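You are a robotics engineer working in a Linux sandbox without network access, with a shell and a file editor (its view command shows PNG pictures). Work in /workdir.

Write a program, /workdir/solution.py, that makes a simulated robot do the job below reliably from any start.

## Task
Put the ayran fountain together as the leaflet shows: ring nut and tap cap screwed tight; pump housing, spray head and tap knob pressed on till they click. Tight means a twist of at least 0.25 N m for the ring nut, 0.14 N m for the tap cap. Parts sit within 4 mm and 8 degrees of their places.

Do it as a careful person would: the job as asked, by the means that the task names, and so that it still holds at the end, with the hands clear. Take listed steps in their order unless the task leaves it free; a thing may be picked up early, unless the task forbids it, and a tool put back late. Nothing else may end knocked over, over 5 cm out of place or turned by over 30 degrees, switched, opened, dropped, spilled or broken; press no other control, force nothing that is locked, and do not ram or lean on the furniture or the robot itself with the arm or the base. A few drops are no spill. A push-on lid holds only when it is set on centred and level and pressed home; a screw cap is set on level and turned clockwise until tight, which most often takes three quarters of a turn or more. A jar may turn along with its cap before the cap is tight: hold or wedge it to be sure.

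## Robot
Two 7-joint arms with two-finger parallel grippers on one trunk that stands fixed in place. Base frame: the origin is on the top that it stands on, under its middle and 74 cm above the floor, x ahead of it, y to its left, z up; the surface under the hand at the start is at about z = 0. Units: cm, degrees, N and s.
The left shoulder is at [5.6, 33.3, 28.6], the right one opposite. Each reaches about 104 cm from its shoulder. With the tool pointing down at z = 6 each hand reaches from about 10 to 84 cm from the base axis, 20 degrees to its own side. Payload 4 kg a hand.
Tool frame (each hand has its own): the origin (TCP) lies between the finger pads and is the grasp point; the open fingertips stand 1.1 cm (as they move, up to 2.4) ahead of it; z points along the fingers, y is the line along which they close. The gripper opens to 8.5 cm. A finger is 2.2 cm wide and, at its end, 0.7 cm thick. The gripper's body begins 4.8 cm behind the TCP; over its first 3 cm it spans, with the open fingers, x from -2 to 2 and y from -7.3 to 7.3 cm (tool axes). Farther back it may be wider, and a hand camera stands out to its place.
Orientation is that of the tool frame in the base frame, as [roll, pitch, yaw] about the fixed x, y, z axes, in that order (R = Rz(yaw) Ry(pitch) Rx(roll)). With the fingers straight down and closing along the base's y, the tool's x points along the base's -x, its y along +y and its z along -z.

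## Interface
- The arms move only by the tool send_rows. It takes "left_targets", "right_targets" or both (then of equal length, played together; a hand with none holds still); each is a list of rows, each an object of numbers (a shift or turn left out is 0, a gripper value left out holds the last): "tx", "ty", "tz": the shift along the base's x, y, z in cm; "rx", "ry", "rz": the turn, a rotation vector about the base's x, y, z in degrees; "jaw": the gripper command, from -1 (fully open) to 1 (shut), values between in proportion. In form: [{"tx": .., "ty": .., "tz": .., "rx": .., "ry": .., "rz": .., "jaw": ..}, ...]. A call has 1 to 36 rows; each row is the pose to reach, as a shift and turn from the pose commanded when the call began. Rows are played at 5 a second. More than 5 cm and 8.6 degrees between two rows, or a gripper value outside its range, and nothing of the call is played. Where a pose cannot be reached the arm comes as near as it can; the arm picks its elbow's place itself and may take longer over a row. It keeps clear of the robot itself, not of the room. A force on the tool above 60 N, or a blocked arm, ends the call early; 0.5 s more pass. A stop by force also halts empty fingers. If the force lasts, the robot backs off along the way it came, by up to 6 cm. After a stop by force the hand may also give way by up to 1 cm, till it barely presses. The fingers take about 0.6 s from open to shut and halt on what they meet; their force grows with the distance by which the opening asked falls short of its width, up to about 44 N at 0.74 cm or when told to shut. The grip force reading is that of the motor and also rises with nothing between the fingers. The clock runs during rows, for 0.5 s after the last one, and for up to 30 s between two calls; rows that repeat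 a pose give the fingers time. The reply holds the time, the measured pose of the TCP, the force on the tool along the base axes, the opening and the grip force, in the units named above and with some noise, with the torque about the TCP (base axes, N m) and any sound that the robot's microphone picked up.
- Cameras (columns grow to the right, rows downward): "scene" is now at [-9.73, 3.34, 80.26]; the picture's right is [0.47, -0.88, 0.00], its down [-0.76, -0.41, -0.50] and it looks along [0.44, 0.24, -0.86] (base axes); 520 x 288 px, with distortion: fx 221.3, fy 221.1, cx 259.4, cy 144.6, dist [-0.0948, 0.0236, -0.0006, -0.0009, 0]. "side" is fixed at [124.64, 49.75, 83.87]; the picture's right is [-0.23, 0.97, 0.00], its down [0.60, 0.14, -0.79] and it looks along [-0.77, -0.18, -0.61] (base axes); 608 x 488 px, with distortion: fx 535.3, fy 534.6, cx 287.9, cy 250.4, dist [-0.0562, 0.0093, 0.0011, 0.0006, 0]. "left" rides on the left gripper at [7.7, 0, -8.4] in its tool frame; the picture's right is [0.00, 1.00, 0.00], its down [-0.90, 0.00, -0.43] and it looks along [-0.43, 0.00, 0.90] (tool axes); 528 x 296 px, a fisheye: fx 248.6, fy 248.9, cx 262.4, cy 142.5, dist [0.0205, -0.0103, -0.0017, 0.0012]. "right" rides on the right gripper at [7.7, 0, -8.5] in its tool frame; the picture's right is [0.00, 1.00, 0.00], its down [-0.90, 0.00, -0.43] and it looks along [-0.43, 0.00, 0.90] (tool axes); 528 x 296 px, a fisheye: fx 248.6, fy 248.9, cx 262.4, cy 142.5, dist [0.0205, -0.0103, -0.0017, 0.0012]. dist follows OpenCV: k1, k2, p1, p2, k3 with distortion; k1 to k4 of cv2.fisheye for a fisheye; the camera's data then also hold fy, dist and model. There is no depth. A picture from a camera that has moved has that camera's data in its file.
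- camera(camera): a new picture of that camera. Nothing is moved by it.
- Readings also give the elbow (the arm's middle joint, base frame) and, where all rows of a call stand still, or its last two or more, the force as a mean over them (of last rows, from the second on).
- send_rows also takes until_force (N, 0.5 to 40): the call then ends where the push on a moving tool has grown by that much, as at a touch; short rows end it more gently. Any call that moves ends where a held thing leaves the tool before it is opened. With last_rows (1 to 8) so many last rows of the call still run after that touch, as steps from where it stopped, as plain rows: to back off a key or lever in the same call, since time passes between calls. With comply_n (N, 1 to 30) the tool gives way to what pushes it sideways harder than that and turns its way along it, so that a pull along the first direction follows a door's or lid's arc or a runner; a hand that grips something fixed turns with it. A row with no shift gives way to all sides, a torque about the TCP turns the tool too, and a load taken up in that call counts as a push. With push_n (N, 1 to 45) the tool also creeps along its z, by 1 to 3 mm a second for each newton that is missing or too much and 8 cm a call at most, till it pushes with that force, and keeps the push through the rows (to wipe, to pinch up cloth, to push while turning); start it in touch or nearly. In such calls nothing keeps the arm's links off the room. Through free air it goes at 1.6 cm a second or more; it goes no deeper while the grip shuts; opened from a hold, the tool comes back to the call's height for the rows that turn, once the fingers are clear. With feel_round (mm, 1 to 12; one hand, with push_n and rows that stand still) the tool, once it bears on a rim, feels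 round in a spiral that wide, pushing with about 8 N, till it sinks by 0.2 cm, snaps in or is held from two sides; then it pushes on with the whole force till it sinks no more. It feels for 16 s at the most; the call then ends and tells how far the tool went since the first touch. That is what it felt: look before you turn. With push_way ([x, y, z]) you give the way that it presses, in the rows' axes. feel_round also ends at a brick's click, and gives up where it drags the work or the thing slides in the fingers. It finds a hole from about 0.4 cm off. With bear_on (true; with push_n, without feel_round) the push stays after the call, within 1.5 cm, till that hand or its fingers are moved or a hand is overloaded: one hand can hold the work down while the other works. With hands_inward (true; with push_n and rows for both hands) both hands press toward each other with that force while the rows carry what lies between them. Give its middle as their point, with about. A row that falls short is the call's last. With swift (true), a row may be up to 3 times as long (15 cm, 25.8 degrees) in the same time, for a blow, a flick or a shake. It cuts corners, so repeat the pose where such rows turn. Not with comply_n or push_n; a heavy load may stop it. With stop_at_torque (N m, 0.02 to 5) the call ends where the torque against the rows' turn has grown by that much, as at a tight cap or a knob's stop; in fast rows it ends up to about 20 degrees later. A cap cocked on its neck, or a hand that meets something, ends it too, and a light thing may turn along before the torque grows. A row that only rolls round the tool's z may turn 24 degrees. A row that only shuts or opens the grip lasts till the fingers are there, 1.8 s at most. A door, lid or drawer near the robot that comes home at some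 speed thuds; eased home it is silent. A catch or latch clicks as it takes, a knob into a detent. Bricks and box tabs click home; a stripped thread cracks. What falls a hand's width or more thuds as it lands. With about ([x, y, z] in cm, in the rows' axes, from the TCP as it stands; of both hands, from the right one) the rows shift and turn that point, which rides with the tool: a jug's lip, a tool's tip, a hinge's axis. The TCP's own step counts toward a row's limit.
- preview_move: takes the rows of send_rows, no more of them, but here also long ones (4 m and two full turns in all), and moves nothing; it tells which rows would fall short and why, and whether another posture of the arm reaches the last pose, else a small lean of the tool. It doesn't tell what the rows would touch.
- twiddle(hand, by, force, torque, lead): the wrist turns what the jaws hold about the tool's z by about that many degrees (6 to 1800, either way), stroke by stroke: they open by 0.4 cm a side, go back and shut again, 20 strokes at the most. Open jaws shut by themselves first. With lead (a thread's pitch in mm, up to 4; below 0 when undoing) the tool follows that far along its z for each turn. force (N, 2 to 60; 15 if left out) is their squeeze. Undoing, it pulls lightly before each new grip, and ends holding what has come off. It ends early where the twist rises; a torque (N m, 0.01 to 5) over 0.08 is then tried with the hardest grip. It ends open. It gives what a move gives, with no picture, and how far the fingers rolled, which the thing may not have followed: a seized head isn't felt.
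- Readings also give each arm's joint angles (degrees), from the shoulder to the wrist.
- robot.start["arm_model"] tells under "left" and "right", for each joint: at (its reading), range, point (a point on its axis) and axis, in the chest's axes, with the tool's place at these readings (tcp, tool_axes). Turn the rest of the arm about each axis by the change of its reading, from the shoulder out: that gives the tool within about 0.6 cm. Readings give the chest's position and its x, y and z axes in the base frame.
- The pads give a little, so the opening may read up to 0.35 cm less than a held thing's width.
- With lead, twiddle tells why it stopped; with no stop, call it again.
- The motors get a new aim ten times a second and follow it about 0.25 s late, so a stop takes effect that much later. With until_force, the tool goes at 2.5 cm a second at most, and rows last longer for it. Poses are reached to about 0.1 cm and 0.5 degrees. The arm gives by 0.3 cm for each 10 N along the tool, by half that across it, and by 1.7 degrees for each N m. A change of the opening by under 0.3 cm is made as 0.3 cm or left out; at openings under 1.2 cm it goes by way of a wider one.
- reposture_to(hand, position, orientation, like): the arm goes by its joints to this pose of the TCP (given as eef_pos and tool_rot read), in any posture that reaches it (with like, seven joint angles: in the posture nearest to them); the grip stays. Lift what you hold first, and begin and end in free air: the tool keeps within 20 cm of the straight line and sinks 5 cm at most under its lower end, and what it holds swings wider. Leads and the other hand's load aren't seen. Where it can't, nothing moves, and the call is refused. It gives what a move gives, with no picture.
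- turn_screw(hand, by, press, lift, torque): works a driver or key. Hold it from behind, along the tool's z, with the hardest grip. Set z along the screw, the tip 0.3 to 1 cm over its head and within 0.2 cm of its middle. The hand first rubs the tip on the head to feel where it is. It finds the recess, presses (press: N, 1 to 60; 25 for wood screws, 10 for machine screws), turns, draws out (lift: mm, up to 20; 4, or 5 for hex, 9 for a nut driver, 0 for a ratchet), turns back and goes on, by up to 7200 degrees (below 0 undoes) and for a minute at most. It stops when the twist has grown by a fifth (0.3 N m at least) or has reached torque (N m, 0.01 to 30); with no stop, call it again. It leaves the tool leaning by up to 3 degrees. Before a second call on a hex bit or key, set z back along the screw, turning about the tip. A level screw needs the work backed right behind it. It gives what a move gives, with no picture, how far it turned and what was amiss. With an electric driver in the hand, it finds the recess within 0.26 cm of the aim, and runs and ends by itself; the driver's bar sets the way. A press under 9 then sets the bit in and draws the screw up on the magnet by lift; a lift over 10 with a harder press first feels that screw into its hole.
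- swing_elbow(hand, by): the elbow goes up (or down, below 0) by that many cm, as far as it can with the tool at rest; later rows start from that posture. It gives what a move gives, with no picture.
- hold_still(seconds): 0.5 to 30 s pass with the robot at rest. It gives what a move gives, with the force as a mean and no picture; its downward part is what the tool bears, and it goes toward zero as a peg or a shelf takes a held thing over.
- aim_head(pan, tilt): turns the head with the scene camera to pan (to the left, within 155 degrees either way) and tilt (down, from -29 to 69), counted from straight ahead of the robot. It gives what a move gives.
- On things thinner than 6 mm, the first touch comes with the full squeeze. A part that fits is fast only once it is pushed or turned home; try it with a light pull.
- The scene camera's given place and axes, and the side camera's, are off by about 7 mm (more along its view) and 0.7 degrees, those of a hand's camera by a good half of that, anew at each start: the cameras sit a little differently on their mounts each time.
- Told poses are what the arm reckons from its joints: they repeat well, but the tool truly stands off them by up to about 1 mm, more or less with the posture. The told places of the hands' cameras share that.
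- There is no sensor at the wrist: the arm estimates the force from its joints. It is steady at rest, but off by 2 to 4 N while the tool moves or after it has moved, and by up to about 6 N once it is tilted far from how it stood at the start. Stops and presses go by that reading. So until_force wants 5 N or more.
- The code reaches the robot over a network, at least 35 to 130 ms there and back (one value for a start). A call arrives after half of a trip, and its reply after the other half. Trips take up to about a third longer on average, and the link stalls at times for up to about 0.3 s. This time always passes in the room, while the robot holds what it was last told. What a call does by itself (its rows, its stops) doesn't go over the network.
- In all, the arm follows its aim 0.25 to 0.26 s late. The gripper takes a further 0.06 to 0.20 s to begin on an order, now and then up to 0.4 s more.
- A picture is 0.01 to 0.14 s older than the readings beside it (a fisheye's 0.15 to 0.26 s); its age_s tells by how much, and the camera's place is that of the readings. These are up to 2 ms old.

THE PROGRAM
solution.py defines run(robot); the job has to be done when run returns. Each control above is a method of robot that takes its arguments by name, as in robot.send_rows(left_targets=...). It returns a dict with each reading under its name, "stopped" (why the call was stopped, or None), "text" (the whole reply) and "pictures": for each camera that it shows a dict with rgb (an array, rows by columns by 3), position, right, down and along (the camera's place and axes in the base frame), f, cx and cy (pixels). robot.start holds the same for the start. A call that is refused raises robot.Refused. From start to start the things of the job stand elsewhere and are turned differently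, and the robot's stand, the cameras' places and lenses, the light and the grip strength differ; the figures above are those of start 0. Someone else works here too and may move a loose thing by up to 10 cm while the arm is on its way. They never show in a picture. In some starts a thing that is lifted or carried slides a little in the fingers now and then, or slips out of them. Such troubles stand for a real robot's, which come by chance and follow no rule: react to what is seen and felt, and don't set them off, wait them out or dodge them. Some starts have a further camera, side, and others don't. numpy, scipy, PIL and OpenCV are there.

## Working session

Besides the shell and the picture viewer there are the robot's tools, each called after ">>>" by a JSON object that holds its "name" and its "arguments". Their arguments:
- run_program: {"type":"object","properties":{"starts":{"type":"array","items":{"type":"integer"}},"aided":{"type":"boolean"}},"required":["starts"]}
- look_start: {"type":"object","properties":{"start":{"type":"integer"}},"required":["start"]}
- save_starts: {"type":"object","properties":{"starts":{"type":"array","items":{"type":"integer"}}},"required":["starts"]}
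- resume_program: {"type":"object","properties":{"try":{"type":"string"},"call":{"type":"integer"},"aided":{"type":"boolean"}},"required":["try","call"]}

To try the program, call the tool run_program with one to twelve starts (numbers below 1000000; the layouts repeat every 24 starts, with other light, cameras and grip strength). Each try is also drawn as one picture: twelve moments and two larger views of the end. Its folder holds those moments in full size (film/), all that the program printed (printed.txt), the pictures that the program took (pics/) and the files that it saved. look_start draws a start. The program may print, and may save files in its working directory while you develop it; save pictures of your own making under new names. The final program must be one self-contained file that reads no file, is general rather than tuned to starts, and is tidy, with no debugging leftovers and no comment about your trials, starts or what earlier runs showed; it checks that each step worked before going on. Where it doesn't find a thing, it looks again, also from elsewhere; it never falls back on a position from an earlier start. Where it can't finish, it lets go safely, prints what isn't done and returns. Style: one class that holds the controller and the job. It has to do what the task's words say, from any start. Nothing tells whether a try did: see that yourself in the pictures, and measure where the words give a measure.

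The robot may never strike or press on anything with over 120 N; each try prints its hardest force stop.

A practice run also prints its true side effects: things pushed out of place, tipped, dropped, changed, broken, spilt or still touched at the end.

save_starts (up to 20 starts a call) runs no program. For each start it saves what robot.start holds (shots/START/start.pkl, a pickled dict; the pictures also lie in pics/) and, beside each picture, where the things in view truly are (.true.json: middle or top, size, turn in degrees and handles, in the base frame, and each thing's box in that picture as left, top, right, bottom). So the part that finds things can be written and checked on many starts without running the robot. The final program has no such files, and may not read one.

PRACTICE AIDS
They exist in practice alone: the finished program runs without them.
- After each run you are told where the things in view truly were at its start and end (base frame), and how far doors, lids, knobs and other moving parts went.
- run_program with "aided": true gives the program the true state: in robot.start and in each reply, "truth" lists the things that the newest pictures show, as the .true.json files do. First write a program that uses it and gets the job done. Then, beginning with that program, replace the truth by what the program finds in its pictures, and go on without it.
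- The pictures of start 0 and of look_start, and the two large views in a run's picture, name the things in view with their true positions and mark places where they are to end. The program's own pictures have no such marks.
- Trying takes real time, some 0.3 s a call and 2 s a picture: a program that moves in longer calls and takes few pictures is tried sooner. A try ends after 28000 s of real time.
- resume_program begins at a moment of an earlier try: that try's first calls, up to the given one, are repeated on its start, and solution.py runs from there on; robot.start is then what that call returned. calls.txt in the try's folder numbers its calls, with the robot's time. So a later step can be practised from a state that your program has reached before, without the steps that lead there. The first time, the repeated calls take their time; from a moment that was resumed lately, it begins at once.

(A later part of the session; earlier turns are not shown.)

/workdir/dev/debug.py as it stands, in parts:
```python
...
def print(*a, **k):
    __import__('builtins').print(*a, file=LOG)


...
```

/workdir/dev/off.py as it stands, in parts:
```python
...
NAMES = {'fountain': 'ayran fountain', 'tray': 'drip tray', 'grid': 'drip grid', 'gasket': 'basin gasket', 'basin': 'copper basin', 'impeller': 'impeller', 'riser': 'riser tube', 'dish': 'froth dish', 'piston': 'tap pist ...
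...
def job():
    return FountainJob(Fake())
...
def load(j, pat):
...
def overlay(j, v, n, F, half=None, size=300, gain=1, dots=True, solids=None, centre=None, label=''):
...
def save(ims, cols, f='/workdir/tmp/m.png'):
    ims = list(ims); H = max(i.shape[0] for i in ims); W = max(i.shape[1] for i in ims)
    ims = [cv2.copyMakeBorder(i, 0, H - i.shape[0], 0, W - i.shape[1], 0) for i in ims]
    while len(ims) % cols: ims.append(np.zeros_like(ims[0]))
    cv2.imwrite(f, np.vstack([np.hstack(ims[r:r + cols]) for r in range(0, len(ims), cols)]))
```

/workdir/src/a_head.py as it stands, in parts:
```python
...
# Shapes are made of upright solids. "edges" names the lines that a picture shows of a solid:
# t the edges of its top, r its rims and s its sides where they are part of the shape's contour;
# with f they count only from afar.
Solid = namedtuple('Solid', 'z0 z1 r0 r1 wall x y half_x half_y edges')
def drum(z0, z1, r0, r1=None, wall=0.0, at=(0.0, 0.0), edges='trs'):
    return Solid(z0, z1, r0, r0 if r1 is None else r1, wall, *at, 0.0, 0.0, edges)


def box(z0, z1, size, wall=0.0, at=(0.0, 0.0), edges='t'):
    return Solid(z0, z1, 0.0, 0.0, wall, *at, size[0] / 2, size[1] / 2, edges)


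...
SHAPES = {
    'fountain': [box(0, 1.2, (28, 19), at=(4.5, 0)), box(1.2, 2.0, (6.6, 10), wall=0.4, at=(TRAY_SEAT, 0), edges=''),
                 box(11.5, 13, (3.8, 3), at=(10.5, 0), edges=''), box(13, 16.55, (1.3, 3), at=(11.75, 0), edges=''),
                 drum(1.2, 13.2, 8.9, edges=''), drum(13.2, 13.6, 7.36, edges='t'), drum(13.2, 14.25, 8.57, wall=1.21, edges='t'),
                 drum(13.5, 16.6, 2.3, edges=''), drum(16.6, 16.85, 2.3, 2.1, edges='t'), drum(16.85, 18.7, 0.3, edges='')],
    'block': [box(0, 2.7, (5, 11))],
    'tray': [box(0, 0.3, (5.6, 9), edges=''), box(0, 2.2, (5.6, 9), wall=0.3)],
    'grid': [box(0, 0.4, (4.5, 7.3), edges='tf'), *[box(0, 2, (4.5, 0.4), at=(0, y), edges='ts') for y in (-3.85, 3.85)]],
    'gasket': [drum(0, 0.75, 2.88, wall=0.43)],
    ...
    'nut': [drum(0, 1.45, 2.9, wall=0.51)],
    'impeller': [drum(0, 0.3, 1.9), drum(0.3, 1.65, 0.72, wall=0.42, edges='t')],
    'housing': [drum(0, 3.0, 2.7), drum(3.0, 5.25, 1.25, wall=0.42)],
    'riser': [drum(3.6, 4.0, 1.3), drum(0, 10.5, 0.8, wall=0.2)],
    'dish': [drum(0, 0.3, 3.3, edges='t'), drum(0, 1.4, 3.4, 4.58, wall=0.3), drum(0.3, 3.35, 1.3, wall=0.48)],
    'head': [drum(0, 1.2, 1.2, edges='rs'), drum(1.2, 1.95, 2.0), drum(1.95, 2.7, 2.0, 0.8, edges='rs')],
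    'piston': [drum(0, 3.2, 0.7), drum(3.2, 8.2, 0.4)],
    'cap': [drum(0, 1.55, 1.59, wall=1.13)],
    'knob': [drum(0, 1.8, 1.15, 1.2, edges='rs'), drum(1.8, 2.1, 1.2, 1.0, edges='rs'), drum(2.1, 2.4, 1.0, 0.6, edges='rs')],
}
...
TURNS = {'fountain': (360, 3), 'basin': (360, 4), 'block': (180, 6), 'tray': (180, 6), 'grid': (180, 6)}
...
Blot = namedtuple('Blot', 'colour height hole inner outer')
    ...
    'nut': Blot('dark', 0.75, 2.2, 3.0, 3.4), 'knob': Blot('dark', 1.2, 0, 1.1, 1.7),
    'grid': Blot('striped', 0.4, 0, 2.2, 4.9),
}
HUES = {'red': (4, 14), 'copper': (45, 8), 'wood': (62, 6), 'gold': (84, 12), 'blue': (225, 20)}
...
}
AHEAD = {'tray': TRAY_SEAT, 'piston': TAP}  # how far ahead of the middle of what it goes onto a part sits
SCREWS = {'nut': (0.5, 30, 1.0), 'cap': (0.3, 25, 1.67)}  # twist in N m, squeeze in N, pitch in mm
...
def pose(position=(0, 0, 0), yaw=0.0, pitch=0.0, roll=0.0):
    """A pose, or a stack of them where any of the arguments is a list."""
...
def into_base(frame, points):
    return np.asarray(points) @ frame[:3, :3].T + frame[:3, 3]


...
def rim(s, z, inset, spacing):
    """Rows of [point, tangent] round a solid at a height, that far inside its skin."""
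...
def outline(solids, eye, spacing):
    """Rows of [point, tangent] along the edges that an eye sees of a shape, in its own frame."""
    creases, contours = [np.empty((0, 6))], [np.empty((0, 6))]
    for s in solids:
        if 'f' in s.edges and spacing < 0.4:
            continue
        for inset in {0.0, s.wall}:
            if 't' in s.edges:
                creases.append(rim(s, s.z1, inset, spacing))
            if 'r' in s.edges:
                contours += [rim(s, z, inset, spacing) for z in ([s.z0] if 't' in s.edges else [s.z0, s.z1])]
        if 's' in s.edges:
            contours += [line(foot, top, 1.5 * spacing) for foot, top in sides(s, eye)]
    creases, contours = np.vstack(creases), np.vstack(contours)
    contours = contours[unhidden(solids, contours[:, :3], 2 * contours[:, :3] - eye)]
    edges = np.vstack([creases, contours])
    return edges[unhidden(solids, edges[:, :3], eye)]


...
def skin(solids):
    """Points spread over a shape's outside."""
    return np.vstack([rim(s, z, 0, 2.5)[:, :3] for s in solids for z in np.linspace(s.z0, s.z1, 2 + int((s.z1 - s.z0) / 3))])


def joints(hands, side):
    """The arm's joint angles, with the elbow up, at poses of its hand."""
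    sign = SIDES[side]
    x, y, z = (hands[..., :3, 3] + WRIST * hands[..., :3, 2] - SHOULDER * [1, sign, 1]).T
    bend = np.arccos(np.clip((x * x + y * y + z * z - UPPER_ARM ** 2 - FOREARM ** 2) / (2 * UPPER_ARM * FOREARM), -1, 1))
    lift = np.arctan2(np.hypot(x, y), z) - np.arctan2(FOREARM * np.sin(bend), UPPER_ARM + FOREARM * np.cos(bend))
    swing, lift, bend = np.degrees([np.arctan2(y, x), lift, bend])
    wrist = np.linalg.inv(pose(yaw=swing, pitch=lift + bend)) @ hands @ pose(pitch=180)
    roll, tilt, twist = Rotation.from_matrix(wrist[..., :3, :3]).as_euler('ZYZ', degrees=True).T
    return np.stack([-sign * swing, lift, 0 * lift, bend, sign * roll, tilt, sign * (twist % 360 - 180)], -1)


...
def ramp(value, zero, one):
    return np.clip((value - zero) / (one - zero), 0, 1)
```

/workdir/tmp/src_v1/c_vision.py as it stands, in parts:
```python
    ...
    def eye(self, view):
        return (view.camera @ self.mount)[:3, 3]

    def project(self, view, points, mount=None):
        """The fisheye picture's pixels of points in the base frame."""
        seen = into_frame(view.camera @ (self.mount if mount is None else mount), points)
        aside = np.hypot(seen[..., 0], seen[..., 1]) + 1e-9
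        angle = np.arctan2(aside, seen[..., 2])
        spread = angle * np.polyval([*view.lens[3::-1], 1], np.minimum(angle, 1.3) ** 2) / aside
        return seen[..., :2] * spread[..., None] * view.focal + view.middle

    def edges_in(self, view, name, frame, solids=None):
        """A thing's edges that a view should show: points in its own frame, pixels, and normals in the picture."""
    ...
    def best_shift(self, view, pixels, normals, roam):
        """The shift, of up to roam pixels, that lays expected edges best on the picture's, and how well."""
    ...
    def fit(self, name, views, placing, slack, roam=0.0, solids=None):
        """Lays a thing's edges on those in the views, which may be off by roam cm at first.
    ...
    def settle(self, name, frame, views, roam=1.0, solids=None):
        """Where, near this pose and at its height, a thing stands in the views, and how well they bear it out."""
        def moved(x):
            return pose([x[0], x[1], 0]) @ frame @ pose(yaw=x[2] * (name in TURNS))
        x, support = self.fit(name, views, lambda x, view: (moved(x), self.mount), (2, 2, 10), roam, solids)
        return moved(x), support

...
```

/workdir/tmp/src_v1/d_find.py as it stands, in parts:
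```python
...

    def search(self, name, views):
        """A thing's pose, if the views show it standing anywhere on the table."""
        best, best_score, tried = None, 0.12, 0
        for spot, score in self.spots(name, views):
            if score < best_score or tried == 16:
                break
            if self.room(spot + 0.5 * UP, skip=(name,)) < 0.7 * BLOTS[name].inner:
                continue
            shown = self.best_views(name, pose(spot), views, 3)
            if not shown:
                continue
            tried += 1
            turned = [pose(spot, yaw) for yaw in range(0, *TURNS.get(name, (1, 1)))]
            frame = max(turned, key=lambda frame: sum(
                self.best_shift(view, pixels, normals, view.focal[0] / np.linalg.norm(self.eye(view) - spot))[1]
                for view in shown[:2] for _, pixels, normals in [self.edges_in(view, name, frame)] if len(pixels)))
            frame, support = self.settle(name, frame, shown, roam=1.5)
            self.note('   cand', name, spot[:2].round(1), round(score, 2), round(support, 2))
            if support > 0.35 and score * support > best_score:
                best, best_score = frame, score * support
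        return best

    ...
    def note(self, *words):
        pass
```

View /workdir/tmp/m.png

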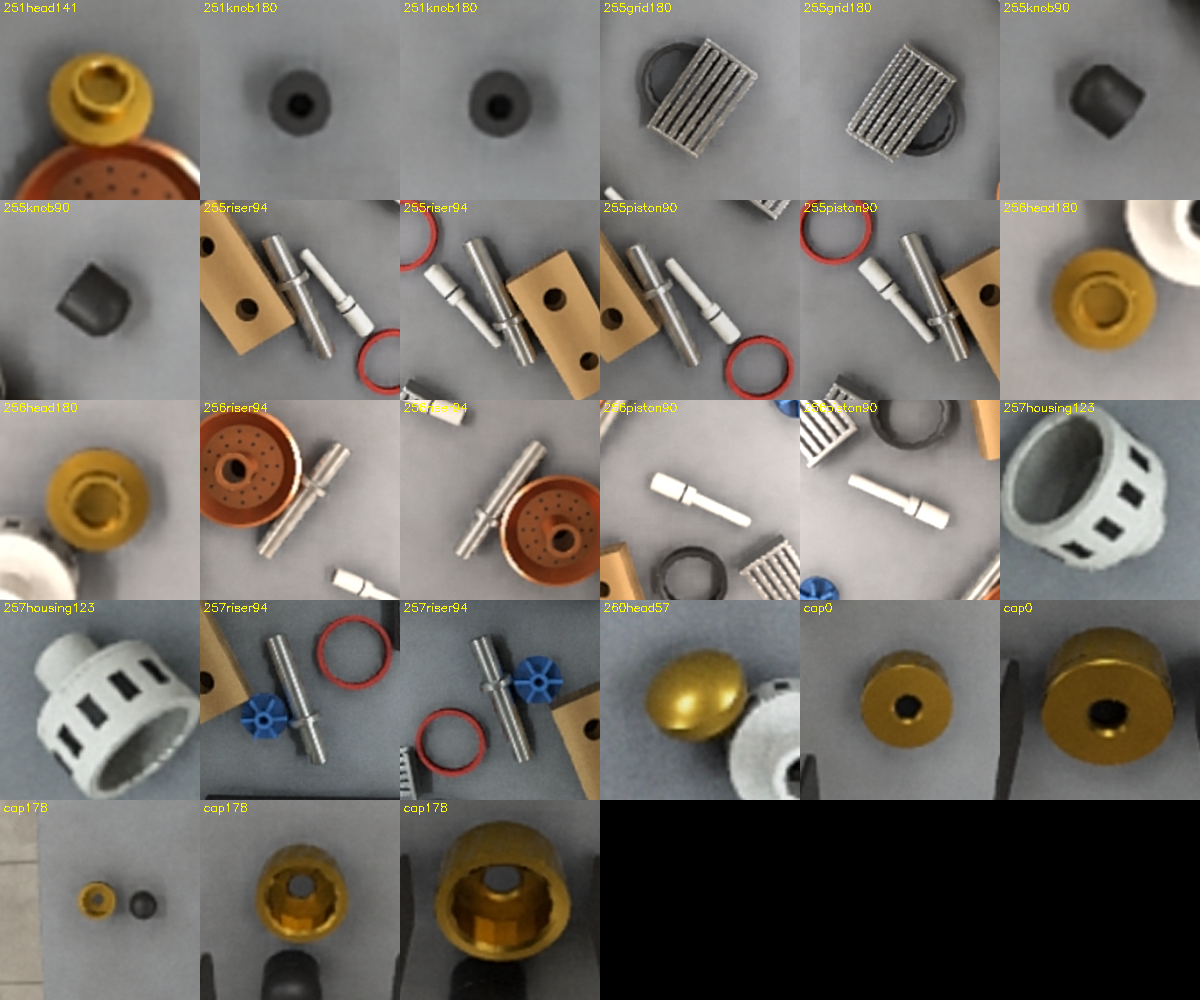

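```bash
cd /workdir && rm -rf tmp/src_v2 && cp -r src tmp/src_v2 && python - <<'E'
f='src/a_head.py'; s=open(f).read()
s=s.replace('''# t the edges of its top, r its rims and s its sides where they are part of the shape's contour;
# with f they count only from afar.''','''# t and b the edges of its top and bottom, r its rims and s its sides where they are part of the
# shape's contour; with f they count only from afar.''')
s=s.replace("""    'tray': [box(0, 0.3, (5.6, 9), edges=''), box(0, 2.2, (5.6, 9), wall=0.3)],
    'grid': [box(0, 0.4, (4.5, 7.3), edges='tf'), *[box(0, 2, (4.5, 0.4), at=(0, y), edges='ts') for y in (-3.85, 3.85)]],""",
"""    'tray': [box(0, 0.3, (5.6, 9), edges='b'), box(0, 2.2, (5.6, 9), wall=0.3)],
    'grid': [box(0, 0.4, (4.5, 7.3), edges='tf'), box(0, 0.4, (4.5, 8.1), edges='b'),
             *[box(0, 2, (4.5, 0.4), at=(0, y), edges='ts') for y in (-3.85, 3.85)]],""")
s=s.replace("""    'impeller': [drum(0, 0.3, 1.9), drum(0.3, 1.65, 0.72, wall=0.42, edges='t')],
    'housing': [drum(0, 3.0, 2.7), drum(3.0, 5.25, 1.25, wall=0.42)],""",
"""    'impeller': [drum(0, 0.3, 1.9, edges='tbrs'), drum(0.3, 1.65, 0.72, wall=0.42, edges='t')],
    'housing': [drum(0, 3.0, 2.7, wall=0.45, edges='brs'), drum(2.6, 3.0, 2.7, edges='t'), drum(3.0, 5.25, 1.25, wall=0.42)],""")
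s=s.replace("""drum(0, 1.2, 1.2, edges='rs'), drum(1.2, 1.95, 2.0), drum""","""drum(0, 1.2, 1.2, wall=0.37, edges='brs'), drum(1.2, 1.95, 2.0, edges='tbrs'), drum""")
s=s.replace("""    'cap': [drum(0, 1.55, 1.59, wall=1.13)],
    'knob': [drum(0, 1.8, 1.15, 1.2, edges='rs'),""","""    'cap': [drum(0, 1.55, 1.59, wall=0.33, edges='brs'), drum(1.25, 1.55, 1.59, wall=1.13, edges='tb')],
    'knob': [drum(0, 1.8, 1.15, 1.2, wall=0.68, edges='brs'),""")
s=s.replace("""    'grid': Blot('striped', 0.4, 0, 2.2, 4.9),
""","""    'grid': Blot('striped', 0.4, 0, 2.2, 4.9), 'riser': Blot('shiny', 1.2, 0, 1.5, 5.5), 'piston': Blot('white', 0.7, 0, 1.2, 4.4),
""")
s=s.replace("""AHEAD = {""","""# A part that has fallen: the tilts at which it may lie, and its width and the places along it where it is then taken.
Fall = namedtuple('Fall', 'tilts width places')
FALLS = {
    'tray': Fall((90, 180), 5.6, (1.1,)), 'grid': Fall((90, 180), 4.55, (0.6,)), 'nut': Fall((90,), 5.88, (0.75,)),
    'impeller': Fall((103, 180), 3.77, (0.4,)), 'housing': Fall((90, 123, 180), 5.4, (1.5,)),
    'riser': Fall((94,), 1.61, (5.8, 7.5, 9.2)), 'head': Fall((57, 90, 141, 180), 4.0, (1.5,)),
    'piston': Fall((90,), 0.84, (5.2, 7.0)), 'cap': Fall((90, 180), 3.19, (0.8,)), 'knob': Fall((90, 180), 2.4, (1.0,)),
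}
RODS = ('riser', 'piston')  # they stand only in the drying block
AHEAD = {""")
s=s.replace("""            if 'r' in s.edges:
                contours += [rim(s, z, inset, spacing) for z in ([s.z0] if 't' in s.edges else [s.z0, s.z1])]
""","""            if underside:
                creases.append(rim(s, s.z0, inset, spacing))
            if 'r' in s.edges:
                contours += [rim(s, z, inset, spacing) for z in [s.z0] * (not underside) + [s.z1] * ('t' not in s.edges)]
""")
s=s.replace("""            continue
        for inset in {0.0, s.wall}:""","""            continue
        underside = 'b' in s.edges and eye[2] < s.z0
        for inset in {0.0, s.wall}:""")
s=s.replace('''def joints(hands, side):''','''def resting(name, tilt):
    """The pose of a thing that lies at this tilt on the table, with its middle over the origin and its top towards x."""
    frame = pose(pitch=tilt) @ pose(yaw=90)
    x, _, z = into_base(frame, skin(SHAPES[name])).T
    return pose((-(x.min() + x.max()) / 2, 0, -z.min())) @ frame


def tilt_of(frame):
    return np.degrees(np.arccos(np.clip(frame[..., 2, 2], -1, 1)))


def joints(hands, side):''')
open(f,'w').write(s)

f='src/c_vision.py'; s=open(f).read()
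s=s.replace('''        def moved(x):
            return pose([x[0], x[1], 0]) @ frame @ pose(yaw=x[2] * (name in TURNS))
''','''        def moved(x):
            turn = x[2] * (name in TURNS or 10 < tilt_of(frame) < 170)
            return pose(frame[:3, 3] + [x[0], x[1], 0], turn) @ pose(-frame[:3, 3]) @ frame
''')
open(f,'w').write(s)

f='src/d_find.py'; s=open(f).read()
s=s.replace('''            turned = [pose(spot, yaw) for yaw in range(0, *TURNS.get(name, (1, 1)))]
            frame = max(turned, key=lambda frame: sum(
                self.best_shift(view, pixels, normals, view.focal[0] / np.linalg.norm(self.eye(view) - spot))[1]
                for view in shown[:2] for _, pixels, normals in [self.edges_in(view, name, frame)] if len(pixels)))
            frame, support = self.settle(name, frame, shown, roam=1.5)
''','''            frame, support = self.lie(name, spot, shown, tilts)
''')
s=s.replace('''    def search(self, name, views):''','''    def lie(self, name, spot, views, tilts):
        """The pose near a spot, at any turn and one of these tilts, that the views bear out best, and how well."""
        def match(frame):
            return sum(self.best_shift(view, pixels, normals, roam * view.focal[0] / np.linalg.norm(self.eye(view) - spot))[1]
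                       for view in views[:2] for _, pixels, normals in [self.edges_in(view, name, frame)] if len(pixels))

        def evidence(fit):
            return (fit[1] - 0.55) * sum(len(self.edges_in(view, name, fit[0])[0]) for view in views)
        fits, roam = [], 2.5 if name in RODS else 1.0
        for tilt in tilts:
            yaws = range(0, *(TURNS.get(name, (1, 1)) if tilt % 180 == 0 else (360, 6 if name in RODS else 15)))
            fits.append(self.settle(name, max(pose(spot, yaws) @ resting(name, tilt), key=match), views, roam + 0.5))
        self.note('      lie', [(tilt, round(fit[1], 2), round(evidence(fit))) for tilt, fit in zip(tilts, fits)])
        return max(fits, key=evidence)

    def search(self, name, views, tilts=(0,)):''')
open(f,'w').write(s)
E
cd dev && cat > lie.py <<'E'
from off import *
def centre(n,F): 
    p=into_base(F,[0,0,max(s.z1 for s in SHAPES[n])/2]); return p
rng=np.random.default_rng(0)
for run in sorted(glob.glob('/workdir/runs/'+(sys.argv[2] if sys.argv[2:] else '03[12]*'))):
    run=run.split('/')[-1]
    for n in sys.argv[1].split():
        j=job(); vs=load(j,run+'/p*_near'+n)
        if not vs: continue
        t=vs[-1].d['truth'][NAMES[n]]; c=np.array(t['centre'])
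        if not 0<c[2]<4: continue
        j.things={}; L=[]; j.note=lambda *w: L.append(w[1]); t0=time.time()
        F,s=j.lie(n,c*[1,1,0]+[*rng.normal(0,0.3,2),0],vs,(0,)*(n not in RODS)+FALLS[n].tilts)
        print(run[-3:],n,'true',t['tilt'],'got',round(tilt_of(F)),'OK ' if abs(t['tilt']-tilt_of(F))<8 else 'BAD',(centre(n,F)-c).round(2),' '.join(f'{a}:{b:.2f}/{e}' for a,b,e in L[-1]),f'{time.time()-t0:.1f}s')
E
python lie.py "tray grid nut impeller housing riser head piston cap knob"
```

```text
251 tray true 0 got 0 OK  [0.03 0.08 0.  ] 0:0.68/38 90:0.32/-28 180:0.55/0 0.9s
251 grid true 0 got 0 OK  [ 0.07  0.05 -0.  ] 0:0.77/27 90:0.45/-15 180:0.49/-10 0.9s
251 nut true 0 got 0 OK  [-0.02  0.05 -0.08] 0:0.86/79 90:0.26/-51 0.3s
251 impeller true 0 got 0 OK  [-0.    0.05 -0.08] 0:0.85/43 103:0.39/-18 180:0.56/1 0.2s
251 housing true 0 got 0 OK  [0.07 0.05 0.02] 0:0.93/114 90:0.36/-54 123:0.28/-72 180:0.49/-14 0.7s
251 head true 141 got 57 BAD [-0.   -0.08 -0.04] 0:0.64/7 57:0.81/19 90:0.43/-12 141:0.74/18 180:0.53/-1 0.4s
251 cap true 0 got 0 OK  [ 0.05  0.01 -0.03] 0:0.98/58 90:0.27/-44 180:0.68/26 0.3s
251 knob true 180 got 180 OK  [0.01 0.03 0.  ] 0:0.71/14 90:0.58/2 180:0.90/36 0.3s
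255 tray true 0 got 0 OK  [0.15 0.01 0.  ] 0:0.76/60 90:0.30/-51 180:0.51/-6 0.6s
255 grid true 180 got 180 OK  [0.02 0.23 0.  ] 0:0.74/23 90:0.66/18 180:0.80/49 0.6s
255 nut true 0 got 90 BAD [ 0.54 -0.94  2.1 ] 0:0.54/-2 90:0.64/15 0.2s
255 impeller true 0 got 0 OK  [ 0.    0.12 -0.08] 0:0.92/26 103:0.54/-1 180:0.71/7 0.2s
255 housing true 0 got 0 OK  [0.03 0.07 0.02] 0:0.91/109 90:0.30/-67 123:0.30/-67 180:0.45/-22 1.0s
255 riser true 94 got 94 OK  [-0.28  0.05  0.01] 94:0.54/-2 0.4s
255 head true 0 got 0 OK  [ 0.08  0.08 -0.05] 0:0.97/30 57:0.74/15 90:0.43/-12 141:0.60/4 180:0.71/14 0.4s
255 piston true 90 got 90 OK  [0.13 0.06 0.  ] 90:0.79/26 0.3s
255 cap true 0 got 0 OK  [ 0.1   0.13 -0.03] 0:0.93/51 90:0.40/-24 180:0.63/15 0.4s
255 knob true 90 got 90 OK  [ 0.16  0.1  -0.  ] 0:0.66/10 90:0.91/32 180:0.52/-3 0.5s
256 tray true 0 got 0 OK  [ 0.09 -0.07  0.  ] 0:0.71/47 90:0.33/-27 180:0.57/3 0.9s
256 grid true 0 got 0 OK  [ 0.08 -0.03 -0.  ] 0:0.79/31 90:0.59/7 180:0.58/6 0.6s
256 nut true 0 got 0 OK  [ 0.1  -0.03 -0.08] 0:0.88/87 90:0.20/-63 0.2s
256 impeller true 0 got 0 OK  [ 0.09 -0.01 -0.08] 0:0.93/54 103:0.23/-35 180:0.60/4 0.2s
256 housing true 0 got 0 OK  [ 0.06 -0.05  0.02] 0:0.84/90 90:0.31/-67 123:0.32/-64 180:0.45/-22 0.6s
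256 riser true 94 got 94 OK  [-0.11  0.15  0.01] 94:0.39/-23 0.6s
256 head true 180 got 180 OK  [ 0.11 -0.   -0.05] 0:0.87/46 57:0.56/1 90:0.37/-28 141:0.60/10 180:0.92/64 1.1s
256 piston true 90 got 90 OK  [ 0.16 -0.07  0.  ] 90:0.80/24 0.4s
256 cap true 0 got 0 OK  [ 0.05 -0.07 -0.03] 0:0.98/59 90:0.30/-40 180:0.69/28 0.4s
256 knob true 180 got 180 OK  [ 0.07 -0.07  0.  ] 0:0.93/17 90:0.70/8 180:0.94/20 0.2s
257 tray true 0 got 0 OK  [-0.03  0.08 -0.  ] 0:0.72/49 90:0.42/-17 180:0.61/9 0.7s
257 grid true 0 got 0 OK  [-0.13 -0.02 -0.  ] 0:0.85/35 90:0.48/-10 180:0.70/25 0.8s
257 nut true 0 got 0 OK  [-0.05  0.02 -0.08] 0:0.82/70 90:0.29/-47 0.3s
257 impeller true 0 got 0 OK  [-0.1   0.03 -0.08] 0:0.85/43 103:0.40/-16 180:0.55/0 0.3s
257 housing true 123 got 123 OK  [-0.04  0.02 -0.02] 0:0.41/-41 90:0.33/-59 123:0.80/66 180:0.42/-31 1.1s
257 riser true 94 got 94 OK  [-0.69 -0.17  0.01] 94:0.49/-8 0.6s
257 head true 0 got 0 OK  [-0.09  0.01 -0.05] 0:0.93/27 57:0.63/6 90:0.26/-18 141:0.64/8 180:0.65/9 0.6s
257 piston true 90 got 90 OK  [-0.06  0.    0.  ] 90:0.87/32 0.3s
260 tray true 0 got 0 OK  [ 0.04  0.17 -0.  ] 0:0.74/53 90:0.24/-84 180:0.55/0 0.7s
260 nut true 0 got 0 OK  [-0.05  0.15 -0.08] 0:0.87/83 90:0.27/-48 0.3s
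260 impeller true 0 got 0 OK  [-0.12  0.08 -0.08] 0:0.83/40 103:0.29/-28 180:0.63/7 0.3s
260 housing true 0 got 0 OK  [-0.07  0.13  0.02] 0:0.95/59 90:0.36/-26 123:0.43/-15 180:0.48/-8 0.5s
260 head true 57 got 57 OK  [-0.1   0.12  0.06] 0:0.76/15 57:0.89/25 90:0.37/-17 141:0.67/11 180:0.57/2 0.5s
260 knob true 0 got 0 OK  [0.39 1.04 0.  ] 0:0.19/-30 90:0.11/-41 180:0.14/-43 0.4s
```

```bash
cd /workdir/dev && cat > lie2.py <<'E'
from off import *
ims=[]
for run,n,tilts in [('032_start255','riser',(94,)),('032_start256','riser',(94,)),('032_start257','riser',(94,)),('031_start251','head',(141,)),('032_start256','knob',(180,)),('032_start257','piston',(90,))]:
    j=job(); vs=load(j,run+'/p*_near'+n); c=np.array(vs[-1].d['truth'][NAMES[n]]['centre']); j.things={}
    F,s=j.lie(n,c*[1,1,0],vs,tilts)
    ims+=[overlay(j,v,n,F,size=300,gain=1.5 if n=='knob' else 1) for v in vs]
save(ims,4)
E
python lie2.py
```

```text
(no output)
```

View /workdir/tmp/m.png

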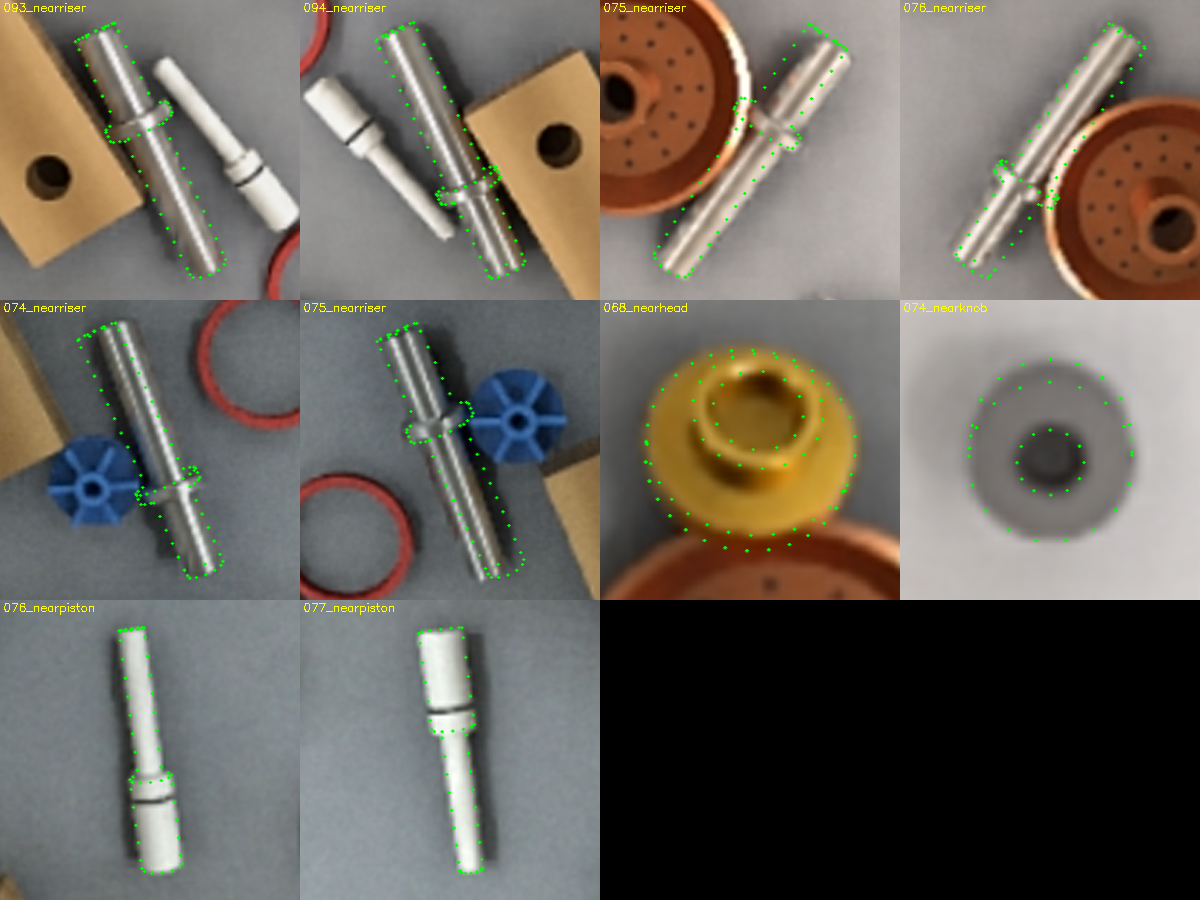

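```bash
cd /workdir && python - <<'E'
f='src/d_find.py'; s=open(f).read()
s=s.replace('''            yaws = range(0, *(TURNS.get(name, (1, 1)) if tilt % 180 == 0 else (360, 6 if name in RODS else 15)))
            fits.append(self.settle(name, max(pose(spot, yaws) @ resting(name, tilt), key=match), views, roam + 0.5))
        self.note('      lie', [(tilt, round(fit[1], 2), round(evidence(fit))) for tilt, fit in zip(tilts, fits)])
''','''            yaws = range(0, *(TURNS.get(name, (1, 1)) if tilt % 180 == 0 else (360, 4 if name in RODS else 15)))
            frames = sorted(pose(spot, yaws) @ resting(name, tilt), key=match)[-4 if tilt % 180 else -1:]
            fits += [self.settle(name, frame, views, roam + 0.5) for frame in frames]
        self.note('      lie', [(round(tilt_of(fit[0])), round(fit[1], 2), round(evidence(fit))) for fit in sorted(fits, key=evidence)[:-5:-1]])
''')
open(f,'w').write(s)
E
cd dev && python lie.py "riser piston head" | grep -v "true 0"; cat > blot.py <<'E'
from off import *
ims=[]
for run in ('032_start255','032_start256','032_start257'):
    j=job(); vs=load(j,run+'/p*_tour'); j.table=vs[0].d['table']; c=np.array(vs[-1].d['truth'][NAMES['riser']]['centre'])
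    v=min(vs,key=lambda v: np.linalg.norm(j.project(v,c)-[264,120]))
    light=v.light-j.table; value=light.max(2); chroma=np.hypot(light[...,0]-light[...,1],light[...,1]-light[...,2])
    grey=light.mean(2).astype(np.float32)
    top=cv2.morphologyEx(grey,cv2.MORPH_TOPHAT,np.ones((7,7)))
    m=ramp(chroma,0.35,0.2)*ramp(top,0.1,0.35)
    ims+=[v.rgb[...,::-1],cv2.cvtColor((m*255).astype(np.uint8),8)]
save(ims,2)
E
python blot.py
```

```text
251 head true 141 got 57 BAD [ 0.   -0.07 -0.04] 57:0.82/19 141:0.75/19 57:0.81/19 57:0.79/18 1.1s
255 riser true 94 got 94 OK  [-0.26  0.07  0.01] 94:0.52/-4 94:0.51/-6 94:0.47/-11 94:0.46/-12 0.8s
255 piston true 90 got 90 OK  [0.13 0.06 0.  ] 90:0.80/26 90:0.80/26 90:0.50/-5 90:0.43/-12 0.6s
256 riser true 94 got 94 OK  [-0.19  0.12  0.01] 94:0.44/-16 94:0.42/-19 94:0.39/-24 94:0.38/-26 0.8s
256 piston true 90 got 90 OK  [ 0.16 -0.07  0.  ] 90:0.80/24 90:0.79/23 90:0.67/12 90:0.50/-6 0.5s
256 head true 180 got 180 OK  [ 0.11 -0.   -0.05] 180:0.92/64 0:0.87/46 141:0.58/5 141:0.57/3 1.3s
257 riser true 94 got 94 OK  [-0.52 -0.13  0.01] 94:0.53/-3 94:0.52/-4 94:0.47/-11 94:0.46/-13 1.4s
257 piston true 90 got 90 OK  [-0.06  0.    0.  ] 90:0.86/32 90:0.86/32 90:0.86/32 90:0.53/-2 1.1s
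260 head true 57 got 57 OK  [-0.1   0.12  0.06] 57:0.90/26 57:0.89/25 57:0.89/25 0:0.76/15 0.7s
```

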